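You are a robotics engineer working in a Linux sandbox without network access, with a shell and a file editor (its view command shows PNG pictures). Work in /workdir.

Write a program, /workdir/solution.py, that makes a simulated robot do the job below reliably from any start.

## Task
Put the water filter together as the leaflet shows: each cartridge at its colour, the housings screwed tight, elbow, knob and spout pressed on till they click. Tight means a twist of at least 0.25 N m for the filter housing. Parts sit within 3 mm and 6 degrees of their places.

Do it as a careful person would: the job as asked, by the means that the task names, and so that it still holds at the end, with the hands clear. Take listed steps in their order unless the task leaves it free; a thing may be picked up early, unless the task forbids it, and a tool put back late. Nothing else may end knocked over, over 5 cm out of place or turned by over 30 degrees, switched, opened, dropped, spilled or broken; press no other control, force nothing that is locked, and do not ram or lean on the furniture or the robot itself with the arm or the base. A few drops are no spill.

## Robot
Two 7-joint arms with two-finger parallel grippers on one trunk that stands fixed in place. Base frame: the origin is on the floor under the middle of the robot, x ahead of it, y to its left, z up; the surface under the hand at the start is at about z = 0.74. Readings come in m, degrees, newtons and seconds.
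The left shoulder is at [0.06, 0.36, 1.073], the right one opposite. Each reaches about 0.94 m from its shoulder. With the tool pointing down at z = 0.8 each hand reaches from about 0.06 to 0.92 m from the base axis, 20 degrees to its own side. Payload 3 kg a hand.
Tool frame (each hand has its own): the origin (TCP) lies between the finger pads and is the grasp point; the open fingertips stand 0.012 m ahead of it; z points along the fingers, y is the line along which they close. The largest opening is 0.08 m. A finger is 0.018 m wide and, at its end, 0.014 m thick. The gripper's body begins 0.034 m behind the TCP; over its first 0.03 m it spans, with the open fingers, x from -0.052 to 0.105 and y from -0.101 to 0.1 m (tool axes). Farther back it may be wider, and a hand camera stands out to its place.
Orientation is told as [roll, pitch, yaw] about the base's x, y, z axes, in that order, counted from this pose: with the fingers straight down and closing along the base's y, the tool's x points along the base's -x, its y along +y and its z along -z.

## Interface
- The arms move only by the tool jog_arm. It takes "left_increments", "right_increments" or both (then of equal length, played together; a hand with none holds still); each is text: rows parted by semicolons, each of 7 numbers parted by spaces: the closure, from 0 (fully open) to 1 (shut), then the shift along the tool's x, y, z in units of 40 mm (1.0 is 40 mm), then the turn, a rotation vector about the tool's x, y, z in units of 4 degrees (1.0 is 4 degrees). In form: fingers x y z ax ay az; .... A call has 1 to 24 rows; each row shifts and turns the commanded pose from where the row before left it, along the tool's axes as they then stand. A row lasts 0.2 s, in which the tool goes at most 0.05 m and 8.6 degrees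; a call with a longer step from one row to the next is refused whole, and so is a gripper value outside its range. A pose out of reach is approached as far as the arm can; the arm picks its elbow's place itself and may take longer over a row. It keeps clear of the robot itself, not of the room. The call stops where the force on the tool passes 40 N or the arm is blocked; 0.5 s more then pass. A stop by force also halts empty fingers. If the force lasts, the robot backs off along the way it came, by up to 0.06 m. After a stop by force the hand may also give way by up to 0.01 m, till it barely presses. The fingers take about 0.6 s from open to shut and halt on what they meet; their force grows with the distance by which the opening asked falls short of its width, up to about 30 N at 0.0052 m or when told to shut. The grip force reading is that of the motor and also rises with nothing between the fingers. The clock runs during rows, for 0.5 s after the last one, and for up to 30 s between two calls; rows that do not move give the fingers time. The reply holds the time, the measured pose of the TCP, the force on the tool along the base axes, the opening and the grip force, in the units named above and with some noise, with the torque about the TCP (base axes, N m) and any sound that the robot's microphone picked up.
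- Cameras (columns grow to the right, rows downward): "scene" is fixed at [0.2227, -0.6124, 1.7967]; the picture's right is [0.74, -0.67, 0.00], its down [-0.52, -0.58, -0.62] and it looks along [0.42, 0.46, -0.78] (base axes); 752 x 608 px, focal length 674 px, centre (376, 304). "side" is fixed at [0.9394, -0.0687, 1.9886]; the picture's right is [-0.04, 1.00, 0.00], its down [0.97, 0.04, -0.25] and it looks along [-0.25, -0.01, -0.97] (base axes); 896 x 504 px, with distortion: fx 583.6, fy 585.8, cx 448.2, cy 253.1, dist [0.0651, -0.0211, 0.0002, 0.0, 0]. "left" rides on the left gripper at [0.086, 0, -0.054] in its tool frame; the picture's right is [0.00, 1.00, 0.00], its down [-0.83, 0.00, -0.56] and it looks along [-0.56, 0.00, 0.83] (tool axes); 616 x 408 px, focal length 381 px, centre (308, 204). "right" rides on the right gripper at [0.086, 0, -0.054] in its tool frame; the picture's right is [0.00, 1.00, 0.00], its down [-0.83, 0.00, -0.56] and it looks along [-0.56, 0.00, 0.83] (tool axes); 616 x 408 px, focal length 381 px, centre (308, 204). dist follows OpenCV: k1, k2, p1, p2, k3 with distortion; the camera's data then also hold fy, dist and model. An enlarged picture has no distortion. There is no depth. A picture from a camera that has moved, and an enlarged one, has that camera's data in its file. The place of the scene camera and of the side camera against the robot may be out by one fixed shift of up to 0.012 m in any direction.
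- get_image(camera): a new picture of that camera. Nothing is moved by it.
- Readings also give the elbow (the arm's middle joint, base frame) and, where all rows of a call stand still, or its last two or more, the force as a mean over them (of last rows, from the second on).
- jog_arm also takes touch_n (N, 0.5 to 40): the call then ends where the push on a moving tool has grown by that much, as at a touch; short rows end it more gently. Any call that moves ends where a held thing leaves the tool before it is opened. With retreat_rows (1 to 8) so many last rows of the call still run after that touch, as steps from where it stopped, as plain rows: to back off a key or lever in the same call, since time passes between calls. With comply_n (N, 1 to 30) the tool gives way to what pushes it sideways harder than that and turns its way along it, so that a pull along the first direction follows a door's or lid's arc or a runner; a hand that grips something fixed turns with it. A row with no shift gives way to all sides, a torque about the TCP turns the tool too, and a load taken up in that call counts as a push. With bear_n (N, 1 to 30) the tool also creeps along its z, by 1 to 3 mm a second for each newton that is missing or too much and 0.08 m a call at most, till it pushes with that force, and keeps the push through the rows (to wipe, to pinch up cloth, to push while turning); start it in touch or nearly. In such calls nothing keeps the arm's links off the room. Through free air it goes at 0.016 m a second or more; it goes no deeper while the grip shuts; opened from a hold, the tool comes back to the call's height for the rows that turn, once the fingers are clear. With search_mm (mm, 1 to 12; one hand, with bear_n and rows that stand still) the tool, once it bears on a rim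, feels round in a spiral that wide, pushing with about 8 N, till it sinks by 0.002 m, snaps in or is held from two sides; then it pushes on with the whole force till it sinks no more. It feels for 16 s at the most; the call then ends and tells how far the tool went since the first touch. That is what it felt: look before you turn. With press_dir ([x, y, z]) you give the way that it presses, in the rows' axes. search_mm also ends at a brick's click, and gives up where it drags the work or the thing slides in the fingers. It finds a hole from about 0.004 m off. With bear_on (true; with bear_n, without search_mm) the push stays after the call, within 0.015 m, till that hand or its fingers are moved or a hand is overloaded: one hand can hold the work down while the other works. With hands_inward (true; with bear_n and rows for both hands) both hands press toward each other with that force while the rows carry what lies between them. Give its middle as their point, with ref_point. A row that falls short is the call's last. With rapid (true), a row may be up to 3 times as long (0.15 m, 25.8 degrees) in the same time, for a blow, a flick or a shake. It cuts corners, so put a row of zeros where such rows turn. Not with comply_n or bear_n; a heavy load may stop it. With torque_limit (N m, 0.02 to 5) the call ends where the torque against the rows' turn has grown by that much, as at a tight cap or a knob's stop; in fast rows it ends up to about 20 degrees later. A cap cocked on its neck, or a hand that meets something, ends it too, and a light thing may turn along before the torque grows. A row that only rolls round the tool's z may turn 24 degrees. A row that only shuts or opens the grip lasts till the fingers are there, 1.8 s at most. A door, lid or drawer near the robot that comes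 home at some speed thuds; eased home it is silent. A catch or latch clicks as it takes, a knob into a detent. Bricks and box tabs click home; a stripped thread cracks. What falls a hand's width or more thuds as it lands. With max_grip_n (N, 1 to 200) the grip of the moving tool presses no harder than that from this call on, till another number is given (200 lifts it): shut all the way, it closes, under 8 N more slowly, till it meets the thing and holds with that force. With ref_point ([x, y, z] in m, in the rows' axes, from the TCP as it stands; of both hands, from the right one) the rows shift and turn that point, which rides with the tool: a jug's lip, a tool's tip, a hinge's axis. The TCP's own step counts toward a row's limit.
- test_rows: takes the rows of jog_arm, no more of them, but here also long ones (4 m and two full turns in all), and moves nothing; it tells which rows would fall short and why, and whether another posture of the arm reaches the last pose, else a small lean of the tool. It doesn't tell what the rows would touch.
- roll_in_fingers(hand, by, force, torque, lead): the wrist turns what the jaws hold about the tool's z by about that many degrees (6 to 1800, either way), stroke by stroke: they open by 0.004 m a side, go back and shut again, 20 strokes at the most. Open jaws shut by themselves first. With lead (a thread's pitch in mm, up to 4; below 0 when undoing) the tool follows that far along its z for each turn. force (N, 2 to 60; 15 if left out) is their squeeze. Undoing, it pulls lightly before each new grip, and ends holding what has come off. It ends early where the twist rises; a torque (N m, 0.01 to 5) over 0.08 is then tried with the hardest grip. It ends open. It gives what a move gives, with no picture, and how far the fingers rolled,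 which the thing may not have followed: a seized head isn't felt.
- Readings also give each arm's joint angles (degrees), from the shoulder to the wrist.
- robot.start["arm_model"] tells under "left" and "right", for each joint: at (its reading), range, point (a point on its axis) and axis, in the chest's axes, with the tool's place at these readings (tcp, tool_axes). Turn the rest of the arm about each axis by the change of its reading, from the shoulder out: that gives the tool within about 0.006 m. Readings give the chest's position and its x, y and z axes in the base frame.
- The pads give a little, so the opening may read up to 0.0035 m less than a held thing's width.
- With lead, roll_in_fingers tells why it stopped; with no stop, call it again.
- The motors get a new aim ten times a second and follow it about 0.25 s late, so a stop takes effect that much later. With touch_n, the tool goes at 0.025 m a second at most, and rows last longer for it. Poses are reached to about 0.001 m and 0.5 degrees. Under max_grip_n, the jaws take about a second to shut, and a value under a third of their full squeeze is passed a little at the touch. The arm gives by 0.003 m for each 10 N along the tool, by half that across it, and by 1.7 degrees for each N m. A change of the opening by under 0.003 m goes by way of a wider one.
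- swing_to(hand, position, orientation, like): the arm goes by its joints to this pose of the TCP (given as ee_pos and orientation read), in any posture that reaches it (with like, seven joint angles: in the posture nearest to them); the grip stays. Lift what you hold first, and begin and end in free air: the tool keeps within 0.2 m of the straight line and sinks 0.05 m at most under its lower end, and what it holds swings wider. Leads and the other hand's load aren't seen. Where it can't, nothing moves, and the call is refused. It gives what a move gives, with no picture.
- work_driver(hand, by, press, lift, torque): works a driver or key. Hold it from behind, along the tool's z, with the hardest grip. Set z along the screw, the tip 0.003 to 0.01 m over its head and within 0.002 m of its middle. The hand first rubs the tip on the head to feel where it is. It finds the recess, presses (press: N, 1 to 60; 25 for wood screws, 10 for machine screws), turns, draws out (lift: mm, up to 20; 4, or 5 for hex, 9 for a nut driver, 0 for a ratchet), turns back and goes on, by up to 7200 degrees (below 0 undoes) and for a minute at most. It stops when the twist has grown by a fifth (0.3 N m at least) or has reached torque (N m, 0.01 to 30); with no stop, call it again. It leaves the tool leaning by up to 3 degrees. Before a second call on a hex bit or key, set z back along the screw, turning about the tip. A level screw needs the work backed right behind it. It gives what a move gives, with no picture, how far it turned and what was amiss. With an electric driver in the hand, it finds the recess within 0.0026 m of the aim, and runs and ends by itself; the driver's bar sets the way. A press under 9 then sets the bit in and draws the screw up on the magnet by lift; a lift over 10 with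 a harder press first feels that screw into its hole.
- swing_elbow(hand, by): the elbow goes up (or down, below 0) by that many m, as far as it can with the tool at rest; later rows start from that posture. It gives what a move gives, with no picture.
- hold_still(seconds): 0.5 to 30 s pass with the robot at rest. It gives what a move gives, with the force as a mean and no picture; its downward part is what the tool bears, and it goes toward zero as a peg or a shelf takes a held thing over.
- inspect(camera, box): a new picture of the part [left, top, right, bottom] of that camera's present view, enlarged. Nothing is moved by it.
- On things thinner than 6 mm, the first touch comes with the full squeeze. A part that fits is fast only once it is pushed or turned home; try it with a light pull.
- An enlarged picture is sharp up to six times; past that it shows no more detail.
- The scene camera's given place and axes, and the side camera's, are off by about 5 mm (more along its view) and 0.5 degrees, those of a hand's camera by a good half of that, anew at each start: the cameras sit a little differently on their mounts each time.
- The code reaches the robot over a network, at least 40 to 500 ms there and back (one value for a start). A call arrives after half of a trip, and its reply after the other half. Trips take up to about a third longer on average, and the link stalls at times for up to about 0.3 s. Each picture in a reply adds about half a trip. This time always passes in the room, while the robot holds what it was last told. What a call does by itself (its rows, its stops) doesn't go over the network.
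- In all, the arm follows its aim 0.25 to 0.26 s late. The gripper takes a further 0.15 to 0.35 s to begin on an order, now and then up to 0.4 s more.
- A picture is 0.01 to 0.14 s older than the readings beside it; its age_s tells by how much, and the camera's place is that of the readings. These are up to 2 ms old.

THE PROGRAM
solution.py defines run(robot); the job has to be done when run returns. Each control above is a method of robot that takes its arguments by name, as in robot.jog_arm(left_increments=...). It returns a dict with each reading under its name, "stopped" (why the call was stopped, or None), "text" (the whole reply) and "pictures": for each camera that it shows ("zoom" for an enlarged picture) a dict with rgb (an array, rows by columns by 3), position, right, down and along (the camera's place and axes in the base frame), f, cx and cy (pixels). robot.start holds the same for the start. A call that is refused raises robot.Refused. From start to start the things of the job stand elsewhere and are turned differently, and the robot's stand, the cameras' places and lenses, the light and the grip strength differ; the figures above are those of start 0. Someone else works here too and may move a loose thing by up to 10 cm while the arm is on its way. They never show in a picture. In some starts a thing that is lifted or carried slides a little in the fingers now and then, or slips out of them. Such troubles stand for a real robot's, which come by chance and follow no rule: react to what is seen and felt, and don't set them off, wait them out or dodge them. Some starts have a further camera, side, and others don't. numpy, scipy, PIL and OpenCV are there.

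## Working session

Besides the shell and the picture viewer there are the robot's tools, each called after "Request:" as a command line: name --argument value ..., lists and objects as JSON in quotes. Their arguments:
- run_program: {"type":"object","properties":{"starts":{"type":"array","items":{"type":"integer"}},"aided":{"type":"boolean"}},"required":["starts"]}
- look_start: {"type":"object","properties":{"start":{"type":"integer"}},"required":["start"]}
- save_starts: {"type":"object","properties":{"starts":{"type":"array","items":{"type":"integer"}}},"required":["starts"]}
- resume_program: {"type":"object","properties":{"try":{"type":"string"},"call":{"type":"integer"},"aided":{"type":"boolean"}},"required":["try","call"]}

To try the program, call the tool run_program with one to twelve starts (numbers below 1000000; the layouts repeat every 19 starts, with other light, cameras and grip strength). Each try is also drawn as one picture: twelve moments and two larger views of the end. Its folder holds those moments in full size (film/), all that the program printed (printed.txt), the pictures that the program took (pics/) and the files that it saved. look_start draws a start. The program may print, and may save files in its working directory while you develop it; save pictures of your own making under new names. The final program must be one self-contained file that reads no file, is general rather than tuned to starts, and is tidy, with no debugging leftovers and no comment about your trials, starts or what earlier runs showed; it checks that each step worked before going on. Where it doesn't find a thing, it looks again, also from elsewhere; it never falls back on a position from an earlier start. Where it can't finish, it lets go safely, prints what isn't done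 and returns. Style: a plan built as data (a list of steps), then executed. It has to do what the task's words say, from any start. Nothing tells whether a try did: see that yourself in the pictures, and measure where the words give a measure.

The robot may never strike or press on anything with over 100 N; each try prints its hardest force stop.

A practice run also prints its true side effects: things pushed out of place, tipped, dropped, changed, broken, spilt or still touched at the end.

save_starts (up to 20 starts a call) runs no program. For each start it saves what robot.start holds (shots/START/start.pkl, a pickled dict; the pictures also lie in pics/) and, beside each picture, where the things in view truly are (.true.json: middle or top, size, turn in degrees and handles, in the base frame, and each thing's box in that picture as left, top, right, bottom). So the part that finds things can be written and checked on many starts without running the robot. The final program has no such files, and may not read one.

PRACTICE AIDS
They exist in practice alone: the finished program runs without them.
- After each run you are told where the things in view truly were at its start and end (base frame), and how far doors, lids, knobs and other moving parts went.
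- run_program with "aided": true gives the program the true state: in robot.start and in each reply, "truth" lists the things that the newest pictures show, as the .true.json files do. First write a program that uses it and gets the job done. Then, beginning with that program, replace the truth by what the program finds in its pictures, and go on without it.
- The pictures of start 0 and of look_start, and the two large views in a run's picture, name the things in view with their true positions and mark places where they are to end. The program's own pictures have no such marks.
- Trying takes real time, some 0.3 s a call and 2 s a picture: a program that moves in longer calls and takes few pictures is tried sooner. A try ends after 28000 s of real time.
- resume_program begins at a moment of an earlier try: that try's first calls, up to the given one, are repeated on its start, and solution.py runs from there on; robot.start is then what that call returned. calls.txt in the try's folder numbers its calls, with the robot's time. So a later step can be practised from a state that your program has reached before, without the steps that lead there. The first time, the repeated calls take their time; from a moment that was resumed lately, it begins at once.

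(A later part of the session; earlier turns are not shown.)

```bash
cd /workdir; cat src/85_fitter.py
```

```text
# -------------------------------------------------------------------------------------- the skills

SIGHTING = 24
TIGHT = 0.42
PITCH = 3 * MM
CAP_OPENING = 0.068
GROPING = [rotated(turn(Z, bearing), radius * MM * X)
           for radius, step in ((1.1, 60), (2.2, 40)) for bearing in all_round(step)]


def centred(hold, grasp):
    """The part's pose in the tool's frame once the closing pads have squared it up between them."""
    error = hold @ grasp
    return frame(origin(error) * [1, 0, 1]) @ spin(turn_vector(error) * Y) @ inverse(grasp)


class Fitter(Worker):
    """Picks parts up, puts them on their seats and finishes them there."""

    def watch(self, arm, part, views=(), guesses=()):
        """Takes a close view of a part that rests, and refits it.  Raises Trouble if it is not there."""
        scene, shape, screens = self.scene, part.shape, self.scene.solids(part)
        loose = not len(guesses)
        flat = scene.ways_to_rest(part) if loose else []
        guesses = [*guesses, part.pose]
        if tilt(part.pose) < 20:
            guesses += [part.pose @ twin for twin in shape.twins[1:] if not origin(twin).any()]
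        if shape.glossy:
            guesses += list(about(origin(part.pose), turn(Z, [-12, -7, -3, 3, 7, 12])) @ part.pose)
        views = [*views, self.close_view(arm, shape, guesses + flat)]
        score, pose = likeliest(shape, guesses, views, screens, flat)
        newest = views[-1].match(shape, pose, 0.8 * MM, screens)
        if score < 0.7 * CONVINCING or newest and newest.shown.sum() > 12 and newest.agreement.mean() < 0.15:
            scene.refute(part)
            raise Trouble(f"the {part.shape.name} is not where it was")
        if loose and shape is KNOB:
            flipped = pose @ shape.upside_down
            if evidence(shape, flipped, views, screens) > evidence(shape, pose, views, screens) + 1:
                pose = flipped
        part.pose = scene.steadied(part, pose, views)

    def examine(self, part):
        """Refits a part from close views taken round it."""
        arm = self.nearest_arm(part.middle)
        views = [self.close_view(arm, part.shape, [part.pose])
                 for station in ROUNDABOUT if self.views_from(arm, part.middle, [station])]
        self.watch(arm, part, views[:-1])

    def see_load(self, arm, view):
        """Refits the load's pose in the fingers.  It takes clear evidence to believe that it has slid or swivelled."""
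        shape, screens = arm.load.shape, self.scene.solids(arm.load)

        def refit(slides, swivels, reaches, slack):
            guesses = [moved(view.tool, -slide * MM * Z) @ turn(Y, swivel) @ arm.hold
                       for slide, swivel in grid(slides, swivels)]
            poses = [fit(shape, guess, [view], reaches + FINE, slack, screens, view.tool) for guess in guesses]
            pinched = [gaps(shape.solids.at(pose), view.tool, pad_points(arm.opening)) < 1.5 * MM for pose in poses]
            scores = np.array([evidence(shape, pose, [view], screens) for pose in poses]) * (len(poses) == 1 or pinched)
            return scores.max(), poses[scores.argmax()]

        slack = (0.7, 0.3, 1.2), (0.6, 0.6 if shape.glossy else 2, 1.5)
        score, pose = refit([0], [0], NEAR[2:], slack)
        rival, shifted = refit([-5, -2.5, 0, 2.5], [0] if shape.glossy else [-5, 0, 5], NEAR[1:], slack)
        if rival > 1.3 * score + 6:
            pose = shifted
        if support(shape, pose, [view], screens, whole=False) < 0.42:
            rival, shifted = refit([-7, 0, 7, 14, 21], [-24, -12, 0, 12, 24], WIDE[1:], ((5, 0.4, 5), (1, 10, 2)))
            if rival > score + 10 and support(shape, shifted, [view], screens, whole=False) > 0.62:
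                pose = shifted
        arm.hold = inverse(view.tool) @ pose
        self.check(arm, None, "looking")

    def reach_for(self, arm, tool, opening):
        """From the stand-off, brings the fingers round a part."""
        way = tool[:3, 2]
        arm.closure = 1 - min(opening / FULL_OPENING, 1)
        arm.go(backed(tool, STAND_OFF - 0.005), rest=2)
        touched = arm.go(backed(tool, 0.011), touch_n=8) or arm.steer(tool, way, touch_n=8)
        if dot(origin(tool) - origin(arm.tool), way) > 0.003:
            raise Trouble(f"reaching: {touched or 'the fingers are held back'}")

    def approach(self, part, leg):
        """Brings the hand to its stand-off and sees the part from two sides on the way."""
        arm, part.pose = leg.arm, leg.start
        stand_off = backed(part.pose @ leg.grasp, STAND_OFF)
        arm.closure = 0
        self.step_aside(arm, stand_off)
        if self.scene.review([self.look(arm)]):
            raise Trouble("things have been moved")
        views = [self.close_view(arm, part.shape, [part.pose])]
        self.travel(arm, stand_off)
        self.watch(arm, part, views)
        tool = part.pose @ leg.grasp
        shift, swivel = apart(tool, leg.start @ leg.grasp)
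        gap = gaps(self.scene.solids(part), tool, finger_balls(leg.width + SPARE_OPENING))
        if shift > 0.008 or swivel > 12 or gap < -1.5 * MM or not arm.linkage.solve(tool[None])[1][0]:
            raise Trouble(f"the {part.shape.name} lies otherwise than planned")

    def take_hold(self, part, leg):
        """Closes the fingers on the part.  If they meet it otherwise than planned, it has to be found anew."""
        arm = leg.arm
        try:
            self.reach_for(arm, part.pose @ leg.grasp, leg.width + SPARE_OPENING)
            arm.grip(0, max_grip_n=200)
            if abs(arm.opening - leg.width) > (0.004 if leg.site else 0.016):
                raise Trouble(f"the fingers closed to {arm.opening:.3f} m on the {part.shape.name}")
        except Trouble:
            self.scene.refute(part)
            raise
        arm.load, arm.hold, arm.heard = part, centred(inverse(arm.tool) @ part.pose, leg.grasp), ""
        part.step, part.fast = None, False

    def pick(self, part, leg):
        arm, tool = leg.arm, part.pose @ leg.grasp
        self.take_hold(part, leg)
        if arm.shift(0.03 * Z, touch_n=15) and arm.opening > 0.004:
            arm.go(tool, GENTLE, touch_n=20)
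            arm.load = None
            raise Trouble(f"the {part.shape.name} does not come up")
        self.check(arm, None, "lifting")
        self.draw_out(arm)

    def draw_out(self, arm):
        """Slides the load sideways, if need be, to where nothing hangs over it."""
        cloud, obstacles = arm.cloud(droop=0), self.scene.solids(arm.load)
        wanted = min(gaps(obstacles, arm.tool, cloud) - MM, 6 * MM)
        for distance, bearing in grid([0, 0.03, 0.06, 0.09], [180, 150, 210, 120, 240, 90, 270]):
            slide = rotated(turn(Z, bearing), distance * X)
            way = arm.line([moved(arm.tool, slide), moved(arm.tool, slide + 0.15 * Z)], stride=0.01)
            if gaps(obstacles, np.array(way), cloud).min() > wanted:
                return self.check(arm, distance and arm.shift(slide, touch_n=10), "drawing it out")
        return None

    def lift_out(self, part, leg):
        """Takes a cornered part out with a rough pinch and sets it aside.  It has to be found anew."""
        self.planner.failed.append((leg.arm, leg.start @ leg.grasp))
        self.approach(part, leg)
        self.pick(part, leg)
        self.free_hand(leg.arm)

    def push_free(self, part):
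        """With shut fingers, pushes a part that no grasp reaches gently along the table.  It has to be found anew."""
        push = self.planner.best_push(part)
        try:
            if not push:
                raise Trouble(f"no hand gets at the {part.shape.name}")
            arm, tool, way = push
            arm.grip(0)
            self.travel(arm, moved(tool, 0.05 * Z))
            self.planner.failed.append((arm, tool))
            touched = arm.go(moved(tool, 0.01 * Z), touch_n=5) or arm.steer(tool, Z, touch_n=5)
            self.check(arm, touched, "getting behind it")
            arm.shift(PUSH * way, touch_n=8)
            arm.go([moved(arm.tool, -4 * MM * way + rise * Z) for rise in (0, 0.05)], GENTLE)
            arm.grip(FULL_OPENING)
        finally:
            self.scene.lose(part)

    def sight(self, arm, step):
        """Takes one close view of the load's foot and the seat, and refits both."""
        skin = arm.load.shape.skin[:, :3]
        mouth = placed(self.scene.seat(step, step.rim), grid(*[[-0.024, 0.024]] * 2, [0]))
        view = self.look(arm, np.vstack([mouth, placed(arm.tool @ arm.hold, skin[skin[:, 2] < 0.05])]))
        self.see_load(arm, view)
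        self.see_base([view], 1.5)

    def present(self, arm, step, facing):
        """Brings the load upright over the seat, near enough to take aim.  Returns the way that it faces."""
        scene, facings = self.scene, all_round(10) if step.facing is None else np.zeros(1)
        self.hover(arm, scene.seat(step, step.rim + SIGHTING, facing) @ inverse(arm.hold))
        view = self.look(arm)
        self.see_load(arm, view)
        if not self.see_base([view], 5):
            self.find_base([other for other in self.arms if other is not arm])
        seat = self.planner.handiest(arm, scene.seat(step, step.let_go, facing + facings))
        if seat is None:
            raise Trouble(f"the {step.shape.name} sits awkwardly in the fingers")
        facing = heading(inverse(scene.base.pose) @ seat)
        self.travel(arm, scene.seat(step, step.rim + SIGHTING, facing) @ inverse(arm.hold))
        return facing

    def feel_in(self, arm, step, aim, spread):
        """Lowers the load at the aim and, while it meets the rim, at points round it.  Tells whether it went in."""
        touched = arm.steer(aim, Z, origin(arm.hold), touch_n=4) or arm.shift(-6.5 * MM * Z, rest=1, touch_n=3)
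        for offset in GROPING:
            self.check(arm, None, "lowering")
            if not touched or "snap" in arm.heard or self.scene.misfit(arm.load, step)[2] < step.rim - 3:
                return True
            rise = arm.tool[2, 3] - aim[2, 3] + 2.5 * MM
            caught = arm.go(moved(aim, spread * offset + rise * Z), rest=1, touch_n=7)
            touched = not caught and arm.shift(-6 * MM * Z, rest=1, touch_n=3)
        return False

    def put_on_seat(self, arm, step, facing):
        """Aims the load at its seat, feels it past the rim and lowers it; if it does not go in straight, aims anew."""
        scene = self.scene
        for spread in 1, 1.55:
            facing = self.present(arm, step, facing)
            self.sight(arm, step)
            if self.feel_in(arm, step, scene.seat(step, step.rim + 2, facing) @ inverse(arm.hold), spread):
                if step.shape is RING:
                    self.sight(arm, step)
                _, lean, height = scene.misfit(arm.load, step)
                if lean < 7:
                    arm.shift(min(step.let_go - 1.5 - height, 0) * MM * Z, touch_n=4)
                    return self.check(arm, None, "lowering")
            self.check(arm, arm.shift(SIGHTING * MM * Z, touch_n=10), "drawing back")
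        raise Trouble(f"the {step.shape.name} does not go onto its seat")

    def swivel(self, part, leg):
        """Takes hold of a perched part, raises it clear of the catch, and turns it till it faces as it should."""
        arm, step, scene = leg.arm, leg.site.step, self.scene
        height, facing = scene.misfit(part, step)[2], scene.facing(part)
        part.pose = scene.seat(step, height, facing)
        self.take_hold(part, leg)
        self.check(arm, arm.shift((step.home + 8 - height) * MM * Z), "raising")
        sweep = leg.sweep + wrapped(leg.facing - facing - leg.sweep)
        self.check(arm, self.twist(arm, origin(part.pose), -sweep, 8, rest=1), "swivelling")

    def put_on_table(self, arm, pose):
        self.hover(arm, moved(pose, 0.025 * Z) @ inverse(arm.hold))
        self.see_load(arm, self.look(arm))
        self.travel(arm, moved(pose, 0.025 * Z) @ inverse(arm.hold))
        arm.shift(-0.038 * Z, touch_n=3)
        self.check(arm, None, "setting down")

    def let_go(self, arm):
        """Opens the fingers and draws them back till the camera has the part in view."""
        arm.load = None
        arm.grip(min(arm.opening + SPARE_OPENING, FULL_OPENING))
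        stopped = arm.go(backed(arm.tool, STAND_OFF), GENTLE)
        arm.closure = 0
        self.check(arm, stopped or arm.play([arm.tool], rest=2), "letting go")

    def carry(self, part, leg):
        """One leg: pick the part up, put it down, and see where it has come to rest."""
        arm, step = leg.arm, leg.site.step
        self.planner.failed.append((arm, leg.start @ leg.grasp))
        self.approach(part, leg)
        if step and self.scene.seated(step):
            return
        if leg.sweep is not None:
            self.swivel(part, leg)
        elif step:
            self.pick(part, leg)
            self.put_on_seat(arm, step, leg.facing)
        else:
            self.pick(part, leg)
            self.put_on_table(arm, leg.site.pose @ turn(Z, leg.facing))
        if step and step.finish == "click":
            self.click(arm)
        self.let_go(arm)
        part.fast = arm.heard.rfind("snap") > arm.heard.rfind("pop")
        self.look_back(arm, part, step)
        self.planner.failed.pop()

    def look_back(self, arm, part, step=None):
        """Sees from two sides where a part that was just let go has come to rest."""
        guesses = self.scene.ways_to_sit(step, part) if step else []
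        views = [self.close_view(arm, part.shape, [part.pose, *guesses])]
        self.step_aside(arm, arm.tool)
        if step:
            self.see_base([*views, self.look(arm)], 1.5)
        self.watch(arm, part, views, guesses)

    def click(self, arm):
        """Presses the load down, harder each time, till it is heard to snap, and then a little more."""
        for force in 6, 12, 20:
            if "snap" not in arm.heard:
                arm.shift(-0.012 * Z, touch_n=force)
                self.check(arm, None, "pressing")
        self.check(arm, arm.shift(-1.5 * MM * Z, rest=1), "pressing")

    def twist(self, arm, centre, degrees, pace, pitch=0, **options):
        """Turns the hand clockwise round the upright axis through the centre, sinking by the pitch for each turn."""
        angles = np.linspace(0, degrees, int(abs(degrees) / pace) + 2)[1:]
        drops = angles[:, None] / 360 * pitch * Z
        return arm.play(moved(about(centre, turn(Z, -angles)) @ arm.tool, -drops), **options)

    def tighten(self, arm, centre):
        """Turns on with a firm grip, a little at a time.  Tells whether the twist came up to TIGHT."""
        arm.grip(0, max_grip_n=20)
        torques = [0]
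        while len(torques) < 5 or len(torques) < 14 and max(torques[-2:]) > 0.1:
            self.twist(arm, centre, 1.8 if torques[-1] < 1.3 * TIGHT else 0.6, 2)
            torques.append(arm.read("moment")[2])
            if sum(torques[-3:]) > 3 * TIGHT:
                return True
        return False

    def screw(self, part, step):
        """Screws a housing down in strokes, with a light grip that slips when it seats, and tightens it."""
        scene = self.scene
        arm, grasps = self.planner.longest_stroke(part)
        height, sweep = scene.misfit(part, step)[2], min(10 * (len(grasps) - 3), 300)
        self.hover(arm, backed(scene.seat(step, height) @ grasps[0], STAND_OFF))
        if not self.see_base([self.look(arm)], 3):
            self.find_base([arm])
        self.travel(arm, backed(scene.seat(step, height) @ grasps[0], STAND_OFF))
        self.reach_for(arm, scene.seat(step, height) @ grasps[0], CAP_OPENING)
        for _ in range(int(1500 / sweep) + 2):
            centre, start = origin(scene.seat(step, height)), arm.tool
            arm.grip(0, max_grip_n=8)
            stopped = self.twist(arm, centre, sweep, 20.5, PITCH, rapid=True, torque_limit=0.12)
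            part.fast = (stopped or height < step.home + 0.1) and self.tighten(arm, centre)
            turned = (heading(start @ inverse(arm.tool)) + 10) % 360 - 10
            height = max(height - turned / 360 * PITCH / MM, step.home)
            if part.fast:
                break
            arm.grip(CAP_OPENING)
            self.twist(arm, centre, -max(turned, 1), 24, rapid=True)
            arm.steer(scene.seat(step, height) @ grasps[0], Z)
        part.pose = scene.seat(step, height)
        self.let_go(arm)
        self.look_back(arm, part, step)
        if not scene.on_seat(part, step):
            part.step = None
        return part.fast and part.step and scene.misfit(part, step)[2] < step.home + 2.5

    def advance(self, step):
        """Makes the step's next move.  Tells whether the step is done."""
        scene = self.scene
        self.look_for_lost()
        part = scene.seated(step)
        if part:
            return step.finish != "screw" or self.screw(part, step)
        if not scene.loose(step.shape):
            self.search(step.shape)
            if not scene.loose(step.shape):
                raise Trouble(f"no {step.shape.name} is to be seen")
            return False
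        part, leg = self.planner.next_move(step)
        if not leg:
            self.examine(part)
            part, leg = self.planner.next_move(step)
        leg = leg or self.planner.rough_leg(part)
        if not leg:
            self.push_free(part)
        elif leg.site:
            self.carry(part, leg)
        else:
            self.lift_out(part, leg)
        return False

    def free_hand(self, arm):
        """Puts the hand's load, if it still has one, down on a free spot, and opens the fingers."""
        part = arm.load
        arm.wait(1)
        if part and arm.opening > 0.004:
            self.attempt("setting it aside", lambda: self.put_on_table(arm, self.planner.resting_place(arm)))
        self.let_go(arm)
        if part:
            self.scene.lose(part)

    def attempt(self, name, action):
        """The action's result, or None if it ran into trouble."""
        try:
            return action()
        except (Trouble, self.robot.Refused) as trouble:
            print(f"{name}: {trouble}")
            return None

    def persist(self, name, action, tries):
        """Repeats the action till it succeeds, and frees the hands after each mishap."""
        for _ in range(tries):
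            if self.attempt(name, action):
                return True
            for arm in self.arms:
                if arm.load or arm.closure:
                    self.attempt("freeing the hand", lambda: self.free_hand(arm))
        return False


def run(robot):
    fitter = Fitter(robot)
    to_do = list(PLAN)
    if fitter.persist("looking round", fitter.get_ready, tries=3):
        while to_do and fitter.persist(to_do[0].name, lambda: fitter.advance(to_do[0]), tries=20):
            to_do.pop(0)
    for arm in fitter.arms:
        fitter.attempt("parking", lambda: fitter.park(arm))
    print("Not done: " + "; ".join(step.name for step in to_do) if to_do else "The water filter is put together.")
```

```bash
cd /workdir; cat src/50_plan.py src/60_scene.py
```

```text
# ---------------------------------------------------------------------------------------- the plan

@dataclass(frozen=True)
class Step:
    """One part onto its seat.

    Heights (mm over the table) are those of the part's underside: where it meets the seat's rim, under which
    it counts as on the seat, down to which the hand brings it, and where it ends.
    """
    name: str
    shape: Shape
    spot: tuple
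    rim: float
    seated: float
    let_go: float
    home: float
    finish: str
    facing: float = None


BASE, LEAFLET = base_shape(), leaflet_shape()
BEHIND_LEAFLET = Solids(boxes=[block((-10, 300), (-215, 215), (-300, 4), turn(Y, -60.3))])
CARTRIDGE_BOARD = board_shape(*[(x, -55, 21, 25) for x in (-95, 0, 95)])
HOUSING_BOARD = board_shape((-112, 54, 21, 11), (107, 76, 30, 6))
RING, HOUSING, STRAINER = ring_shape(), housing_shape(), strainer_shape()
ELBOW, KNOB, SPOUT = elbow_shape(), knob_shape(), spout_shape()
CARTRIDGES = {colour: cartridge_shape(colour) for colour in NECKS}

PLAN = [
    *[Step(f"sealing ring over the {colour} neck", RING, spot, rim=53, seated=37, let_go=41, home=34, finish="lay")
      for colour, spot in NECKS.items()],
    *[Step(f"{colour} cartridge at its colour", CARTRIDGES[colour], spot, rim=53, seated=38, let_go=34, home=34,
           finish="lay") for colour, spot in NECKS.items()],
    *[Step(f"housing screwed tight over the {colour} cartridge", HOUSING, spot, rim=53, seated=51, let_go=48, home=39,
           finish="screw") for colour, spot in NECKS.items()],
    Step("strainer in the inlet", STRAINER, PORT, rim=49, seated=44, let_go=38, home=34, finish="lay"),
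    Step("elbow clicked onto the inlet", ELBOW, PORT, rim=49, seated=44, let_go=34, home=34, finish="click", facing=90),
    Step("knob clicked onto its stem", KNOB, STEM, rim=54, seated=48, let_go=37.5, home=37.5, finish="click"),
    Step("spout clicked onto its post", SPOUT, POST, rim=56, seated=48, let_go=34, home=34, finish="click", facing=-90),
]


# --------------------------------------------------------------------------------------- the scene

CONVINCING = 0.29


def upright_on(floor, pose):
    return frame([*pose[:2, 3], floor]) @ turn(Z, heading(pose))


@dataclass(eq=False)
class Thing:
    shape: Shape
    pose: np.ndarray = None
    step: Step = None
    last_seen: np.ndarray = None
    fast: bool = False

    @property
    def middle(self):
        return placed(self.pose, self.shape.middle)

    @property
    def on_its_head(self):
        return tilt(self.pose) > 135


class Scene:
    """What is known of the table.  A thing's pose is None while it is missing; a part at home has its step."""

    def __init__(self):
        self.base, self.leaflet = Thing(BASE), Thing(LEAFLET)
        self.boards = {1: Thing(CARTRIDGE_BOARD), -1: Thing(HOUSING_BOARD)}
        order = [HOUSING, *CARTRIDGES.values(), RING, KNOB, ELBOW, STRAINER, SPOUT]
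        self.parts = [Thing(shape) for shape in sorted((step.shape for step in PLAN), key=order.index)]
        self.room = Solids(boxes=[block((0, 2000), (-2000, 2000), (0, TABLE / MM))])
        self.beyond, self.table, self.mirages = Solids(), TABLE, []

    def solids(self, *without):
        things = [self.base, self.leaflet, *self.boards.values(), *self.parts]
        return sum((thing.shape.solids.at(thing.pose) for thing in things
                    if thing.pose is not None and thing not in without), self.room)

    def loose(self, shape=None):
        return [part for part in self.parts if not part.step and part.pose is not None and shape in (None, part.shape)]

    def missing(self, shape=None):
        return [part for part in self.parts if part.pose is None and shape in (None, part.shape)]

    def seat(self, step, height, facing=0):
        return self.base.pose @ frame(np.array([*step.spot, height]) * MM) @ turn(Z, facing)

    def misfit(self, part, step):
        """How far the part's middle is from the axis of the step's seat (mm), its lean, and its underside's height."""
        offset = inverse(self.seat(step, 0)) @ part.pose
        return norm(placed(offset, part.shape.middle * Z)[:2]) / MM, tilt(offset), offset[2, 3] / MM

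    def facing(self, part):
        return heading(inverse(self.base.pose) @ part.pose)

    def leeway(self, step, facings):
        """How far the step's part keeps from the housings when it sits on its seat, for each facing."""
        housings = [HOUSING.solids.at(self.seat(other, other.home)) for other in PLAN if other.shape is HOUSING]
        return gaps(sum(housings, Solids()), self.seat(step, step.home, facings), step.shape.skin)

    def perched(self, part, step):
        """Whether the part is upright on the step's seat, past its rim."""
        shift, lean, height = self.misfit(part, step)
        return part.shape is step.shape and shift < 4.5 and lean < 6 and height < step.seated

    def on_seat(self, part, step):
        """Whether the part is on the step's seat and faces the right way."""
        return self.perched(part, step) and (step.facing is None or abs(wrapped(self.facing(part) - step.facing)) < 4)

    def seated(self, step):
        """The part that is on the step's seat, if any."""
        for part in self.loose(step.shape):
            if self.on_seat(part, step) and (part.fast or step.finish != "click"):
                part.step = step
        return next((part for part in self.parts if part.step is step), None)

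    def ways_to_sit(self, step, part=None):
        """Poses in which a part may come to rest on the step's seat: home, high or hooked."""
        if part:
            facings = [self.facing(part)]
        else:
            facings = [0] if step.facing is None else all_round(30)
        level = [self.seat(step, height, facing) for height in {step.home, step.let_go} for facing in facings]
        hooked = [self.seat(step, step.rim - drop, facing) @ turn(Y, lean)
                  for drop, lean in ((0, 3), (6, 22), (13, 12)) for facing in all_round(45)]
        return level + hooked * (step.shape is RING)

    def lose(self, part):
        part.last_seen, part.pose, part.step = part.middle, None, None

    def refute(self, part):
        """Loses a part that is not as it seemed; to find one there again will take better evidence."""
        self.mirages.append(part.middle)
        self.lose(part)

    def shift_base(self, pose):
        """Sets the base down flat on the table at the pose, and with it the parts that it bears."""
        pose = upright_on(self.table, pose)
        for part in self.parts:
            if part.step:
                part.pose = pose @ inverse(self.base.pose) @ part.pose
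        self.base.pose = pose

    def floors(self, shape):
        """The heights of the surfaces on which the shape may stand."""
        return self.table + np.array([0, BOARD, PEDESTAL] + [DECK] * (shape not in (HOUSING, KNOB))) * MM

    def settled(self, shape, pose):
        """The pose, set exactly upright on the surface under it if it nearly is."""
        floors = self.floors(shape)
        floor = floors[np.abs(floors - pose[2, 3]).argmin()]
        if tilt(pose) > 6 or abs(floor - pose[2, 3]) > 3 * MM:
            return pose
        return upright_on(floor, pose)

    def laid_flat(self, part):
        """The pose that the part takes when it sinks from its own onto its side on the table."""
        shape, axis = part.shape, part.pose[:3, 2]
        attitudes = np.array([rests[0] for rests in shape.rests if tilt(rests[0]) > 85])
        if len(attitudes) > 1:
            attitudes = turn(Z, heading(part.pose @ inverse(attitudes))) @ attitudes
            attitude = attitudes[apart(attitudes, part.pose)[1].argmin()]
        else:
            attitude = spin(np.radians(90 - tilt(part.pose)) * unit(np.cross(Z, axis + 1e-4 * X))) @ part.pose
        return shape.on_spot(attitude, [*part.middle[:2], self.table])

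    def ways_to_rest(self, part):
        """Poses near the part's own in which it stands straight, or lies flat on the table, swung or slid a little."""
        if tilt(part.pose) < 45:
            standing = [upright_on(floor, part.pose) for floor in self.floors(part.shape)]
            return [moved(pose, slide * MM) for pose in standing for slide in grid([-4, 0, 4], [-4, 0, 4], [0])
                    if abs(pose[2, 3] - part.pose[2, 3]) < 0.012 and self.plausible(part.shape, pose, part)]
        if not self.plausible(part.shape, self.laid_flat(part), part):
            return []
        pose = self.laid_flat(part)
        sideways = unit(np.cross(Z, pose[:3, 2]))
        return [moved(about(placed(pose, 2 * part.shape.middle * Z), turn(Z, swing)) @ pose, slide * MM * sideways)
                for swing, slide in grid(np.arange(-28, 29, 4), [-5, 0, 5])]

    def steadied(self, part, pose, views):
        """The pose, refitted as standing on the surface under it if it nearly does."""
        upright = self.settled(part.shape, pose)
        if upright is pose:
            return pose
        return fit(part.shape, upright, views, NEAR[1:] + FINE, ((2, 2, 0.1), (0.1, 0.1, 5)), self.solids(part))

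    def find_base(self, views):
        found = ranked(BASE, Chart(views).candidates(BASE, Solids(), 4), views, Solids(), ((10, 10, 2), (0.5, 0.5, 5)))
        if not found or found[0][0] < CONVINCING:
            return False
        self.shift_base(found[0][1])
        return True

    def find_furniture(self, views):
        """The leaflet behind the base, the walls, the table's edges, the laden side table, and the two boards."""
        guesses = self.base.pose @ frame(grid([0.17, 0.18], np.arange(-0.06, 0.061, 0.012), [0]))
        found = ranked(LEAFLET, guesses, views, self.solids(self.leaflet), ((10, 10, 1), (0.3, 0.3, 2)))
        if not found:
            raise Trouble("the leaflet is not to be seen")
        self.leaflet.pose = found[0][1]
        self.room += Solids(boxes=[block((195, 400), (-900, 900), (0, 900), self.leaflet.pose),
                                   block((-700, 400), (640, 900), (0, 900), self.base.pose),
                                   block((-400, 400), (-1200, -660), (0, 120), self.base.pose)])
        self.beyond = Solids(boxes=[block((-900, 900), (-1400, -630), (-50, 300), self.base.pose),
                                    block((-900, -435), (-900, 900), (-50, 300), self.base.pose)])
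        chart = Chart(views)
        for side, board in self.boards.items():
            other_side = Solids(boxes=[block((-900, 900), (0, -2000 * side), (-50, 300), self.base.pose)])
            guesses = chart.candidates(board.shape, other_side + self.beyond, 3)
            found = ranked(board.shape, guesses, views, self.solids(board), ((8, 8, 1), (0.2, 0.2, 4)))
            board.pose = found[0][1] if found and found[0][0] > CONVINCING else None

    def best_twin(self, part, pose, views):
        twins = [twin for twin in pose @ np.array(part.shape.twins)
                 if tilt(twin) < 135 and self.plausible(part.shape, twin)]
        return ranked(part.shape, twins, views, self.solids(part), (3, 10), NEAR)[:1]

    def find_parts(self, views, spare=6, lift=0, aslant=False):
        """Searches the views for every missing part, trying so many spare candidates."""
        if not self.missing():
            return
        known = [placed(part.pose, part.shape.skin[:, :3]) for part in self.parts if part.pose is not None]
        chart = Chart(views, BEHIND_LEAFLET.at(self.leaflet.pose), known)
        for shape in dict.fromkeys(part.shape for part in self.missing()):
            missing = self.missing(shape)
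            guesses = chart.candidates(shape, self.solids() + self.beyond, len(missing) + spare, lift, aslant)
            for score, pose in ranked(shape, guesses, views, self.solids()):
                if missing and score > CONVINCING - 0.05 and self.plausible(shape, pose):
                    for score, pose in self.best_twin(missing[0], pose, views):
                        doubted = any(norm(placed(pose, shape.middle) - mirage) < 0.015 for mirage in self.mirages)
                        if score > CONVINCING * (1.4 if doubted else 1):
                            missing.pop(0).pose = self.settled(shape, pose)

    def find_on_seats(self, views):
        """Searches the seats for every missing part."""
        for step in PLAN:
            missing = self.missing(step.shape)
            if missing:
                score, pose = likeliest(step.shape, self.ways_to_sit(step), views, self.solids())
                if score > 1.3 * CONVINCING and self.plausible(step.shape, pose):
                    missing[0].pose = self.settled(step.shape, pose)

    def plausible(self, shape, pose, *without):
        """Whether the shape rests on something there, and in nothing."""
        distances = self.solids(*without).distance(placed(pose, shape.skin[:, :3]))
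        middle = placed(pose, shape.middle)
        alone = all(norm(middle - part.middle) > 0.015 for part in self.loose() if part not in without)
        return alone and distances.min() < 6 * MM and np.mean(distances < -3.5 * MM) < 0.08

    def review(self, views):
        """Forgets the place of every loose part that the views should show there and do not; tells if there was one."""
        loose = self.loose()
        for part in loose:
            screens, skin = self.solids(part), placed(part.pose, part.shape.skin[:, :3])
            showing = [view for view in views
                       if view.shows(skin, screens).mean() > 0.7 and norm(origin(view.camera) - part.middle) < 0.65]
            if showing:
                score, pose = ranked(part.shape, [part.pose], showing, screens, (2, 3), NEAR)[0]
                if score < 0.55 * CONVINCING:
                    self.lose(part)
        return loose != self.loose()

    def take_stock(self, views):
        """Searches for what is missing: on the table, on the seats, on the base's deck, and propped against things."""
        self.review(views)
        if views:
            self.find_parts(views)
            self.find_on_seats(views)
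            self.find_parts(views, lift=0.03)
            self.find_parts(views, spare=45)
            for lift in 0, 0.015, 0.03:
                self.find_parts(views, lift=lift, aslant=True)
```

```bash
cd /workdir; sed -n 1,40p src/10_geometry.py; cat dev/ed.py; cat dev/t_plan.py; cat dev/t_search.py; cat dev/t_course.py
```

```text
"""Puts the water filter together as its leaflet shows.

Everything is found with the two hand cameras, by fitting the outlines of the parts' known shapes.
PLAN lists the leaflet's steps.  Each step is repeated until the part is seen (and, where the task
asks for it, felt) to be home: find it, choose a hand and a grasp, carry it, fit it, check it.
A part that cannot go home in one move is first stood up or turned round on a free spot.
A part that has been moved or has slipped is looked for again, and taken up where it now lies.

Poses are 4 x 4 matrices in the robot's base frame, in metres; shapes are written in millimetres.
"""
from dataclasses import dataclass, field, replace
from functools import cache, cached_property

import cv2
import numpy as np
from scipy.linalg import block_diag
from scipy.spatial.transform import Rotation

MM = 1e-3
TABLE = 0.74
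X, Y, Z = np.eye(3)
POINTING_DOWN = np.diag([-1.0, 1.0, -1.0, 1.0])


class Trouble(Exception):
    """A move or a check went wrong; the step may be tried again."""


# ---------------------------------------------------------------------------------------- geometry

def norm(v):
    return np.linalg.norm(v, axis=-1)


def unit(v):
    v = np.asarray(v, float)
    return v / (norm(v)[..., None] + 1e-12)


def dot(a, b):
def _p(path): return path if path.startswith('/') else '/workdir/src/'+path.replace('.py','')+'.py'
def sub(path, *pairs):
    path=_p(path); s=open(path).read()
    if isinstance(pairs[0],str): pairs=[pairs]
    elif isinstance(pairs[0],list): pairs=pairs[0]
    for a,b in pairs:
        assert s.count(a)==1,(path,a,s.count(a))
        s=s.replace(a,b)
    open(path,'w').write(s)
def between(path,a,b,new):
    path=_p(path); s=open(path).read(); assert s.count(a)==1,(a,s.count(a)); i=s.index(a); j=s.index(b,i+len(a)) if b else len(s)
    open(path,'w').write(s[:i]+new+s[j:])
from lib import *
for s in map(int,sys.argv[1:]):
    st=pickle.load(open(f'/workdir/shots/{s}/start.pkl','rb')); rob=types.SimpleNamespace(start=st)
    arms=[Arm(rob,n,dict(st)) for n in('left','right')]
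    sc=scene_of(s); pl=Planner(sc,arms); out=[]; t0=time.time()
    for step in PLAN:
        for k in range(6):
            if not sc.loose(step.shape): out.append(f'{step.shape.name}:MISSING'); break
            mv=pl.next_move(step)
            part,leg=mv
            if not leg:
                out.append(f"{part.shape.name}:>{'rough' if pl.rough_leg(part) else 'push' if pl.best_push(part) else 'FAIL'}")
                spot=next(pl.free_spots(part,[0.5,0])); part.pose=part.shape.on_spot(part.pose,spot); continue
            G,W,O=grasp_table(part.shape); r,c=np.argwhere(np.abs(G-leg.grasp).max((2,3))<1e-9)[0]
            pk=leg.start@leg.grasp; pt=leg.site.pose@turn(Z,leg.facing)@leg.grasp
            fin=leg.site.final and leg.site.step is step; sw='' if leg.sweep is None else f'~{leg.sweep:.0f}'
            out.append(f"{part.shape.name[:3]}{sw}{'' if fin else '>seat' if leg.site.step else '>stand' if tilt(leg.site.pose)<5 else '>lie'}:{leg.arm.name[0]} p{r//len(LEANS)} a{LEANS[r%len(LEANS)]} t{180-tilt(pk):.0f} r{lean_and_roll(pk)[1]:.0f}/{lean_and_roll(pt)[1]:.0f} c{leg.cost:.1f}")
            part.pose=leg.site.pose@turn(Z,leg.facing)
            if leg.site.step and not fin: part.pose=sc.seat(step,step.home+2,leg.facing)
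            if fin: part.step=step; part.pose=sc.seat(step,step.home,leg.facing); break
    print(s,f'{time.time()-t0:.0f}s',' | '.join(out),flush=True)
from lib import *
# name:a:b  -> take_stock on the pictures of calls a..b with the scene as it was before
for arg in sys.argv[1:]:
    name,a,b=arg.split(':'); a,b=int(a),int(b); R=Run(name)
    e=[e for e in R.events if e['after']['n']<=a][-1]; f=R.fitter(e,'after'); sc=f.scene
    for x in f.arms:
        if x.load: sc.lose(x.load); x.load=None
    views=[]
    for n in range(a,b+1):
        nm,k,r=R.tape[n-1]
        if nm=='get_image': views.append(R.view(f,n))
        else: f.arms[0].readings.update(r)
    miss=sc.missing(); fp=sc.find_parts
    def g(v,*aa,**k):
        m=sc.missing(); t=time.time(); fp(v,*aa,**k)
        if m: print('  ',k,[(p.shape.name,p.middle*1e3,round(tilt(p.pose)),round(merit(p.shape,p.pose,v,sc.solids(p)),2)) for p in m if p.pose is not None],f'{time.time()-t:.0f}s',flush=True)
    sc.find_parts=g
    print(arg,len(views),[p.shape.name for p in miss]); sc.take_stock(views)
    if miss and miss[0].pose is not None:
        step=next(s for s in PLAN if not sc.seated(s)); part,leg=f.planner.next_move(step)
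        print('   next',part.shape.name,leg and (round(leg.cost,1),leg.arm.name,bool(leg.site.step)), 'rough' if not leg and f.planner.rough_leg(part) else '', 'push' if not leg and f.planner.best_push(part) else '')
from lib import *
# replays every swing of the runs: true start posture -> 'like' posture; prints the tight ones
for name in sys.argv[1:]:
    R=Run(name); out=[]
    ev=R.events
    for i,(nm,k,r) in enumerate(R.tape):
        if nm!='swing_to' or i<60: continue
        e=[e for e in ev if e['after']['n']<=i+1]
        if not e: continue
        f=R.fitter(e[-1],'after'); a=f.arms[k['hand']=='right']
        prev=next(R.tape[j][2] for j in range(i-1,-1,-1) if f"{a.name}_joint angles" in R.tape[j][2])
        J=np.linspace(np.radians(prev[f"{a.name}_joint angles"]),np.radians(r[f"{a.name}_joint angles"]),24)
        g=a.linkage.forearm_gap(J,f.scene.room).min(); j3=np.degrees(np.abs(J[[0,-1],2]))
        if g<0.015 or j3.max()>30: out.append(f"{i+1}{a.name[0]}:g{g*1e3:.0f} j{j3[0]:.0f}>{j3[1]:.0f}")
    print(name,' '.join(out[:14]),flush=True)
```

```bash
cd /workdir; cat src/30_arm.py; cat dev/lib.py
```

```text
# -------------------------------------------------------------------------------------------- arms

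FULL_OPENING = 0.08
CAMERA_MOUNT = frame([0.086, 0, -0.054], np.array([[0, 1, 0], [-0.8272, 0, -0.5619], [-0.5619, 0, 0.8272]]).T)


def balls(radius, xs, ys, zs):
    centres = grid(xs, ys, zs)
    return np.column_stack([centres, np.full(len(centres), radius)]) * MM


FINGER = np.vstack([balls(3, [-6, 0, 6], [3, 11], [9]), balls(5, [-4.5, 4.5], [5, 9.5], [2.5, -5]),
                    balls(8, [-3, 3], [14], [-14]), balls(8, [-3, 3], [18], [-24])])
PALM = np.vstack([balls(17, [-3, 3], np.linspace(-85, 85, 13), [-51]),
                  balls(30, [0], np.linspace(-78, 78, 7), [-82]),
                  balls(32, [0], [-80, -45, 45, 75], [-118]),
                  balls(8, [-46, -34], [-10, 0, 10], [-46]), balls(9, [-45], [-9, 9], [-58, -70, -80]),
                  balls(20, [93], [0], [-64]), balls(11, [72], [0], [-76]), balls(11, [55], [0], [-86]),
                  balls(12, [40], [0], [-94]), balls(52, [0], [0], [-140, -175]), balls(62, [0], [0], [-225])])


def finger_balls(opening):
    one = FINGER + [0, opening / 2, 0, 0]
    return np.vstack([one, one * [1, -1, 1, 1]])


def pad_points(opening):
    return balls(0, np.linspace(-8, 8, 5), [opening / 2 / MM], np.linspace(-8, 10, 5))


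def gaps(solids, poses, cloud):
    """The least gap between the solids and a cloud of balls, for each of the cloud's poses."""
    return (solids.distance(placed(poses, cloud[:, :3])) - cloud[:, 3]).min(-1)


def lean_and_roll(tool):
    """Splits the tool's attitude into a roll about the vertical (degrees) and a lean after it."""
    attitude = tool @ POINTING_DOWN
    roll = heading(attitude)
    return turn_vector(attitude @ turn(Z, -roll)), roll


class Linkage:
    """Forward and inverse kinematics of one arm."""

    def __init__(self, model, chest):
        self.known = np.radians(model["at"])
        self.limits = np.radians(model["range"])
        self.points, self.axes = np.array(model["point"]) + chest, unit(model["axis"])
        self.tool = frame(np.array(model["tcp"]) + chest, unit(model["tool_axes"]).T)
        self.shoulder = self.points[0]
        self.cross = np.array([np.cross(np.eye(3), axis) for axis in self.axes])
        self.limits += np.radians([[8, -8], [5, -5], [8, -8], [28, -8], [8, -8], [8, -8], [10, -10]])

    def forward(self, joints):
        """The tool's pose and the joints' points and axes."""
        change = (joints - self.known)[..., None, None]
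        turns = np.eye(3) + np.sin(change) * self.cross + (1 - np.cos(change)) * (self.cross @ self.cross)
        links = frame(self.points - (turns @ self.points[..., None])[..., 0], turns)
        pose, points, axes = frame(np.zeros(joints.shape[:-1] + (3,))), [], []
        for i in range(7):
            pose = pose @ links[..., i, :, :]
            points.append(placed(pose, self.points[i]))
            axes.append(rotated(pose, self.axes[i]))
        return pose @ self.tool, np.stack(points, -2), np.stack(axes, -2)

    def natural(self, tools):
        """A plain, elbow-up posture near each pose."""
        wrist = placed(tools, [0, 0, -0.2]) - self.shoulder
        bearing = np.degrees(np.arctan2(wrist[:, 1], wrist[:, 0]))
        joints = np.tile([0.0, 15, 0, 110, 0, 55, 0], (len(tools), 1))
        joints[:, 0] = bearing * self.axes[0, 2]
        last = (lean_and_roll(tools)[1] - bearing) * np.sign(self.axes[6] @ self.tool[:3, 2] * -1)
        middle = np.degrees(self.limits[6].mean())
        joints[:, 6] = middle + wrapped(last - middle)
        return np.radians(joints)

    def solve(self, tools, joints=None, rounds=30):
        """Joint angles for each pose, and which poses they reach.  All but the last 12 rounds also right the elbow."""
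        joints = self.natural(tools) if joints is None else joints.copy()
        for i in range(rounds + 1):
            pose, points, axes = self.forward(joints)
            error = np.hstack([origin(tools) - origin(pose), 0.3 * turn_vector(tools @ inverse(pose))])
            if i == rounds:
                return joints, norm(error) < 0.7 * MM
            jacobian = np.concatenate([np.cross(axes, origin(pose)[:, None] - points), 0.3 * axes], -1)
            jacobian *= np.where((joints <= self.limits[:, 0]) | (joints >= self.limits[:, 1]), 0.3, 1)[..., None]
            relax = -joints * [0, 0, 0.2, 0, 0, 0, 0] * (i < rounds - 12)
            error -= (relax[:, None] @ jacobian)[:, 0]
            normal = np.swapaxes(jacobian, 1, 2) @ jacobian + 3e-4 * np.eye(6)
            step = (jacobian @ np.linalg.solve(normal, error[..., None]))[..., 0] + relax
            step /= np.maximum(np.abs(step).max(1, keepdims=True) / 0.35, 1)
            joints = np.clip(joints + step, *self.limits.T)

    def forearm_gap(self, joints, solids):
        """For each posture, the least gap between the solids and the arm from its wrist to its elbow."""
        points = self.forward(joints)[1]
        shares = np.array([0, 0.2, 0.4, 0.7, 1])[:, None]
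        centres = points[:, None, 5] * (1 - shares) + points[:, None, 3] * shares
        return (solids.distance(centres, 0.2) - [0.085, 0.09, 0.08, 0.07, 0.11]).min(1)

    def strain(self, joints):
        """Grows for postures near a limit, a stretched elbow or a straight wrist."""
        degrees = np.degrees(joints)
        room = np.degrees(np.minimum(joints - self.limits[:, 0], self.limits[:, 1] - joints))
        return ((np.clip(1 - room / 18, 0, 1) ** 2).sum(1) + np.clip(1 - degrees[:, 5] / 25, 0, 1.5)
                + (degrees[:, 4] / 70) ** 2 + (degrees[:, 2] / 60) ** 2)


class Arm:
    """One arm: its readings, what it holds, and the calls that move it."""

    def __init__(self, robot, name, readings):
        self.robot, self.name, self.readings = robot, name, readings
        self.linkage = Linkage(robot.start["arm_model"][name], np.array(robot.start["chest position"]))
        self.side = np.sign(self.linkage.shoulder[1])
        self.home = frame(self.linkage.shoulder + [0.29, 0.04 * self.side, 0.05]) @ POINTING_DOWN
        self.closure = 0.0
        self.mount, self.lens, self.grey = CAMERA_MOUNT, np.eye(4), None
        self.load, self.hold, self.heard = None, np.eye(4), ""

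    def read(self, what):
        return np.array(self.readings[f"{self.name}_{what}"], float)

    @property
    def tool(self):
        axes = Rotation.from_euler("xyz", self.read("orientation"), degrees=True).as_matrix()
        return frame(self.read("ee_pos"), axes) @ POINTING_DOWN

    @property
    def opening(self):
        return float(self.read("grip_width"))

    @property
    def joints(self):
        return np.radians(self.read("joint angles"))

    def cloud(self, droop=0.7):
        """Balls that fill the hand and its load, in the tool's frame.  What juts far out may droop."""
        hand = np.vstack([PALM, finger_balls(max(self.opening, (1 - self.closure) * FULL_OPENING))])
        if not self.load:
            return hand
        skin = placed(self.hold, self.load.shape.skin[:, :3])
        jut = np.maximum(norm(rotated(self.tool, skin)[:, :2]) - 0.07, 0)
        return np.vstack([hand, np.column_stack([skin, droop * jut])])

    def rows(self, poses):
        """The jog rows, as text, that lead from where the tool is through the poses."""
        steps = inverse(np.array([self.tool, *poses[:-1]])) @ np.array(poses)
        numbers = np.column_stack([np.full(len(steps), self.closure),
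                                   origin(steps) / 0.04, np.degrees(turn_vector(steps)) / 4])
        return {f"{self.name}_increments": "; ".join(" ".join(f"{v:.5f}" for v in row) for row in numbers)}

    def play(self, poses, rest=0, **options):
        """Goes through the poses, one a row, and rests for some rows.  Returns why it stopped short, if it did."""
        poses = list(poses) + [poses[-1]] * rest
        for first in range(0, len(poses), 24):
            batch = poses[first:first + 24]
            reply = self.robot.jog_arm(**self.rows(batch), **options)
            self.readings.update(reply)
            self.heard += reply.get("heard") or ""
            shift, swivel = apart(self.tool, batch[-1])
            if reply["stopped"] or shift > 0.012 or swivel > 6:
                return reply["stopped"] or "fell short"
        return None

    def line(self, poses, stride=0.047, twist=8.2):
        """The way from where the tool is through the poses, cut into rows."""
        way = [self.tool]
        for pose in np.reshape(poses, (-1, 4, 4)):
            shift, swivel = apart(way[-1], pose)
            count = int(np.ceil(max(shift / stride, swivel / twist, 1)))
            way += list(blend(way[-1], pose, np.arange(1, count + 1) / count))
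        return way[1:]

    def go(self, poses, stride=0.047, rest=0, **options):
        return self.play(self.line(poses, stride), rest, **options)

    def shift(self, by, stride=0.012, rest=0, **options):
        return self.go(moved(self.tool, by), stride, rest, **options)

    def steer(self, goal, way, point=np.zeros(3), **options):
        """Goes along the way to the goal in short steps, each of which mends part of a riding point's offset."""
        count = int(np.ceil(max(abs(dot(placed(goal, point) - placed(self.tool, point), way)) / 0.0056, 1)))
        for left in range(count, 0, -1):
            now = placed(self.tool, point)
            error = placed(goal, point) - now
            ahead = dot(error, way) * way
            gain = np.interp(norm(error - ahead), [0.5 * MM, 2 * MM], [0.5, 0.85])
            level = about(now, spin(gain * turn_vector(goal @ inverse(self.tool)))) @ self.tool
            stopped = self.go(moved(level, ahead / left + gain * (error - ahead)), **options)
            if stopped:
                return stopped
        return None

    def grip(self, opening, **options):
        self.closure = float(np.clip(1 - opening / FULL_OPENING, 0, 1))
        return self.play([self.tool], **options)

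    def wait(self, seconds=0.5):
        self.readings.update(self.robot.hold_still(seconds=seconds))

    def swing(self, goal, joints, splits=2):
        """Goes to the goal by the joints; in halves, if the robot finds the way too wide."""
        orientation = Rotation.from_matrix((goal @ POINTING_DOWN)[:3, :3]).as_euler("xyz", degrees=True)
        try:
            self.readings.update(self.robot.swing_to(hand=self.name, like=np.degrees(joints).tolist(),
                                                     position=origin(goal).tolist(), orientation=orientation.tolist()))
        except self.robot.Refused:
            if not splits:
                raise
            halfway = (self.joints + joints) / 2
            return (self.swing(self.linkage.forward(halfway)[0], halfway, splits - 1)
                    or self.swing(goal, joints, splits - 1))
        return self.readings["stopped"]
import glob,pickle,time,types,sys
for _f in sorted(glob.glob('/workdir/src/*.py')): exec(compile(open(_f).read(),_f,'exec'))
class FakeArm:
    def __init__(s,n): s.name=n; s.lens=np.eye(4); s.mount=CAMERA_MOUNT
def load(s):
    d=pickle.load(open(f'/workdir/data/{s}.pkl','rb')); arms={n:FakeArm(n) for n in('left','right')}; V=[]
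    for p in d['pics']:
        a=arms[p['hand']]; a.tool=p['tool']; a.opening=p['opening']; V.append(View(p,a))
    return d,arms,V
def overlay(v,items,scale=1,crop=None):
    im=np.clip(v.rgb,0,255).astype('u1')
    im=cv2.resize(im,None,fx=scale,fy=scale,interpolation=cv2.INTER_CUBIC)
    for it in items:
        sh,pose=it[:2]; col=it[2] if len(it)>2 else (0,255,0)
        P,_=sh.outline(pose,origin(v.camera)); ok=v.shows(P,sh.opaque.at(pose))
        for u in (v.project(P[ok])[0]+.5)*scale-.5: cv2.circle(im,(int(u[0]*8),int(u[1]*8)),6,col,-1,shift=3)
    if crop is not None:
        c=((v.project(crop[0][None])[0][0]+.5)*scale); im=cv2.getRectSubPix(im,(crop[1],crop[1]),(float(round(c[0]))+.5,float(round(c[1]))+.5))
    return im
def sheet(ims,name,cols=3,s=1):
    h=max(i.shape[0] for i in ims);w=max(i.shape[1] for i in ims)
    ims=[np.pad(i,((0,h-i.shape[0]),(0,w-i.shape[1]),(0,0))) for i in ims]
    while len(ims)%cols: ims.append(ims[0]*0)
    im=np.vstack([np.hstack(ims[i:i+cols]) for i in range(0,len(ims),cols)])
    cv2.imwrite('/workdir/view/'+name,cv2.resize(im,None,fx=s,fy=s,interpolation=cv2.INTER_AREA)[...,::-1])
def scene_of(s):
    D=pickle.load(open(f'/workdir/data/scene{s}.pkl','rb')); sc=Scene(); sc.base.pose=D['base']; sc.table=D['base'][2,3]; sc.leaflet.pose=D['leaflet']; sc.room=Solids(*D['room'])
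    for k,b in sc.boards.items(): b.pose=D['boards'][k]
    for p,q in zip(sc.parts,D['parts']): p.pose=q
    sc.room+=Solids(boxes=[block((-400, 400), (-1200, -660), (0, 120), sc.base.pose)])
    return sc
def loaded(s):
    d,arms,V=load(s); l=pickle.load(open('/workdir/data/cal.pkl','rb'))[s][1]
    for n in arms: arms[n].lens=l[n]
    return d,arms,V
np.set_printoptions(precision=1,suppress=True,linewidth=200)
NAMES={'housing':'filter housing','blue cartridge':'mineral cartridge','black cartridge':'carbon cartridge','white cartridge':'sediment cartridge','ring':'sealing ring','knob':'tap knob','elbow':'inlet elbow','strainer':'thimble strainer','spout':'swivel spout','base':'water filter base'}
class Run:
    def __init__(s,name):
        s.start,s.tape=pickle.load(open(f'/workdir/runs/{name}/tape.pkl','rb')); s.off,s.events=pickle.load(open(f'/workdir/runs/{name}/events.pkl','rb')); s.off*=s.off>5
    def fitter(s,e,when='before'):
        D=e[when]; f=Fitter(types.SimpleNamespace(start=s.start)); sc=f.scene
        sc.base.pose=D['base']; sc.table=D['base'][2,3]; sc.leaflet.pose=D['leaflet']; sc.room=Solids(*D['room']); sc.beyond=Solids(*D['beyond'])
        for k,b in sc.boards.items(): b.pose=D['boards'][k]
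        for p,(q,i,l) in zip(sc.parts,D['parts']): p.pose,p.step,p.last_seen=q,None if i is None else PLAN[i],l
        f.arms[0].readings.update(D['readings'])
        for a,d,(i,h) in zip(f.arms,D['arms'],e['hold' if when=='before' else 'hold2']): a.__dict__.update(d); a.hold=h; a.load=None if i is None else sc.parts[i]
        return f
    def view(s,f,n):
        name,k,r=s.tape[n-1-s.off]; a=f.arms[k['camera']=='right']; 
        if name=='inspect': s.view(f,max(i for i in range(1+s.off,n) if s.tape[i-1-s.off][0]=='get_image' and s.tape[i-1-s.off][1]==dict(camera=a.name)))
        return View(list(r['pictures'].values())[0],a,name=='inspect')
    def event(s,n,kind=None):
        return next(e for e in s.events if e['after']['n']==n and kind in(None,e['kind']))
    def show(s,n,kind=None,scale=2):
        e=s.event(n,kind); f0,f1=s.fitter(e),s.fitter(e,'after'); v=s.view(f1,n); items=[]
        for f,col in(f0,(255,255,0)),(f1,(0,255,0)):
            a=f.arms[v.arm.name=='right']
            if e['kind']=='see_load': items.append((a.load.shape,v.tool@a.hold,col))
            elif e['kind']=='see_base': items.append((BASE,f.scene.base.pose,col))
            elif f.scene.parts[e['part']].pose is not None: items.append((f.scene.parts[e['part']].shape,f.scene.parts[e['part']].pose,col))
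        return overlay(v,items,scale)
```

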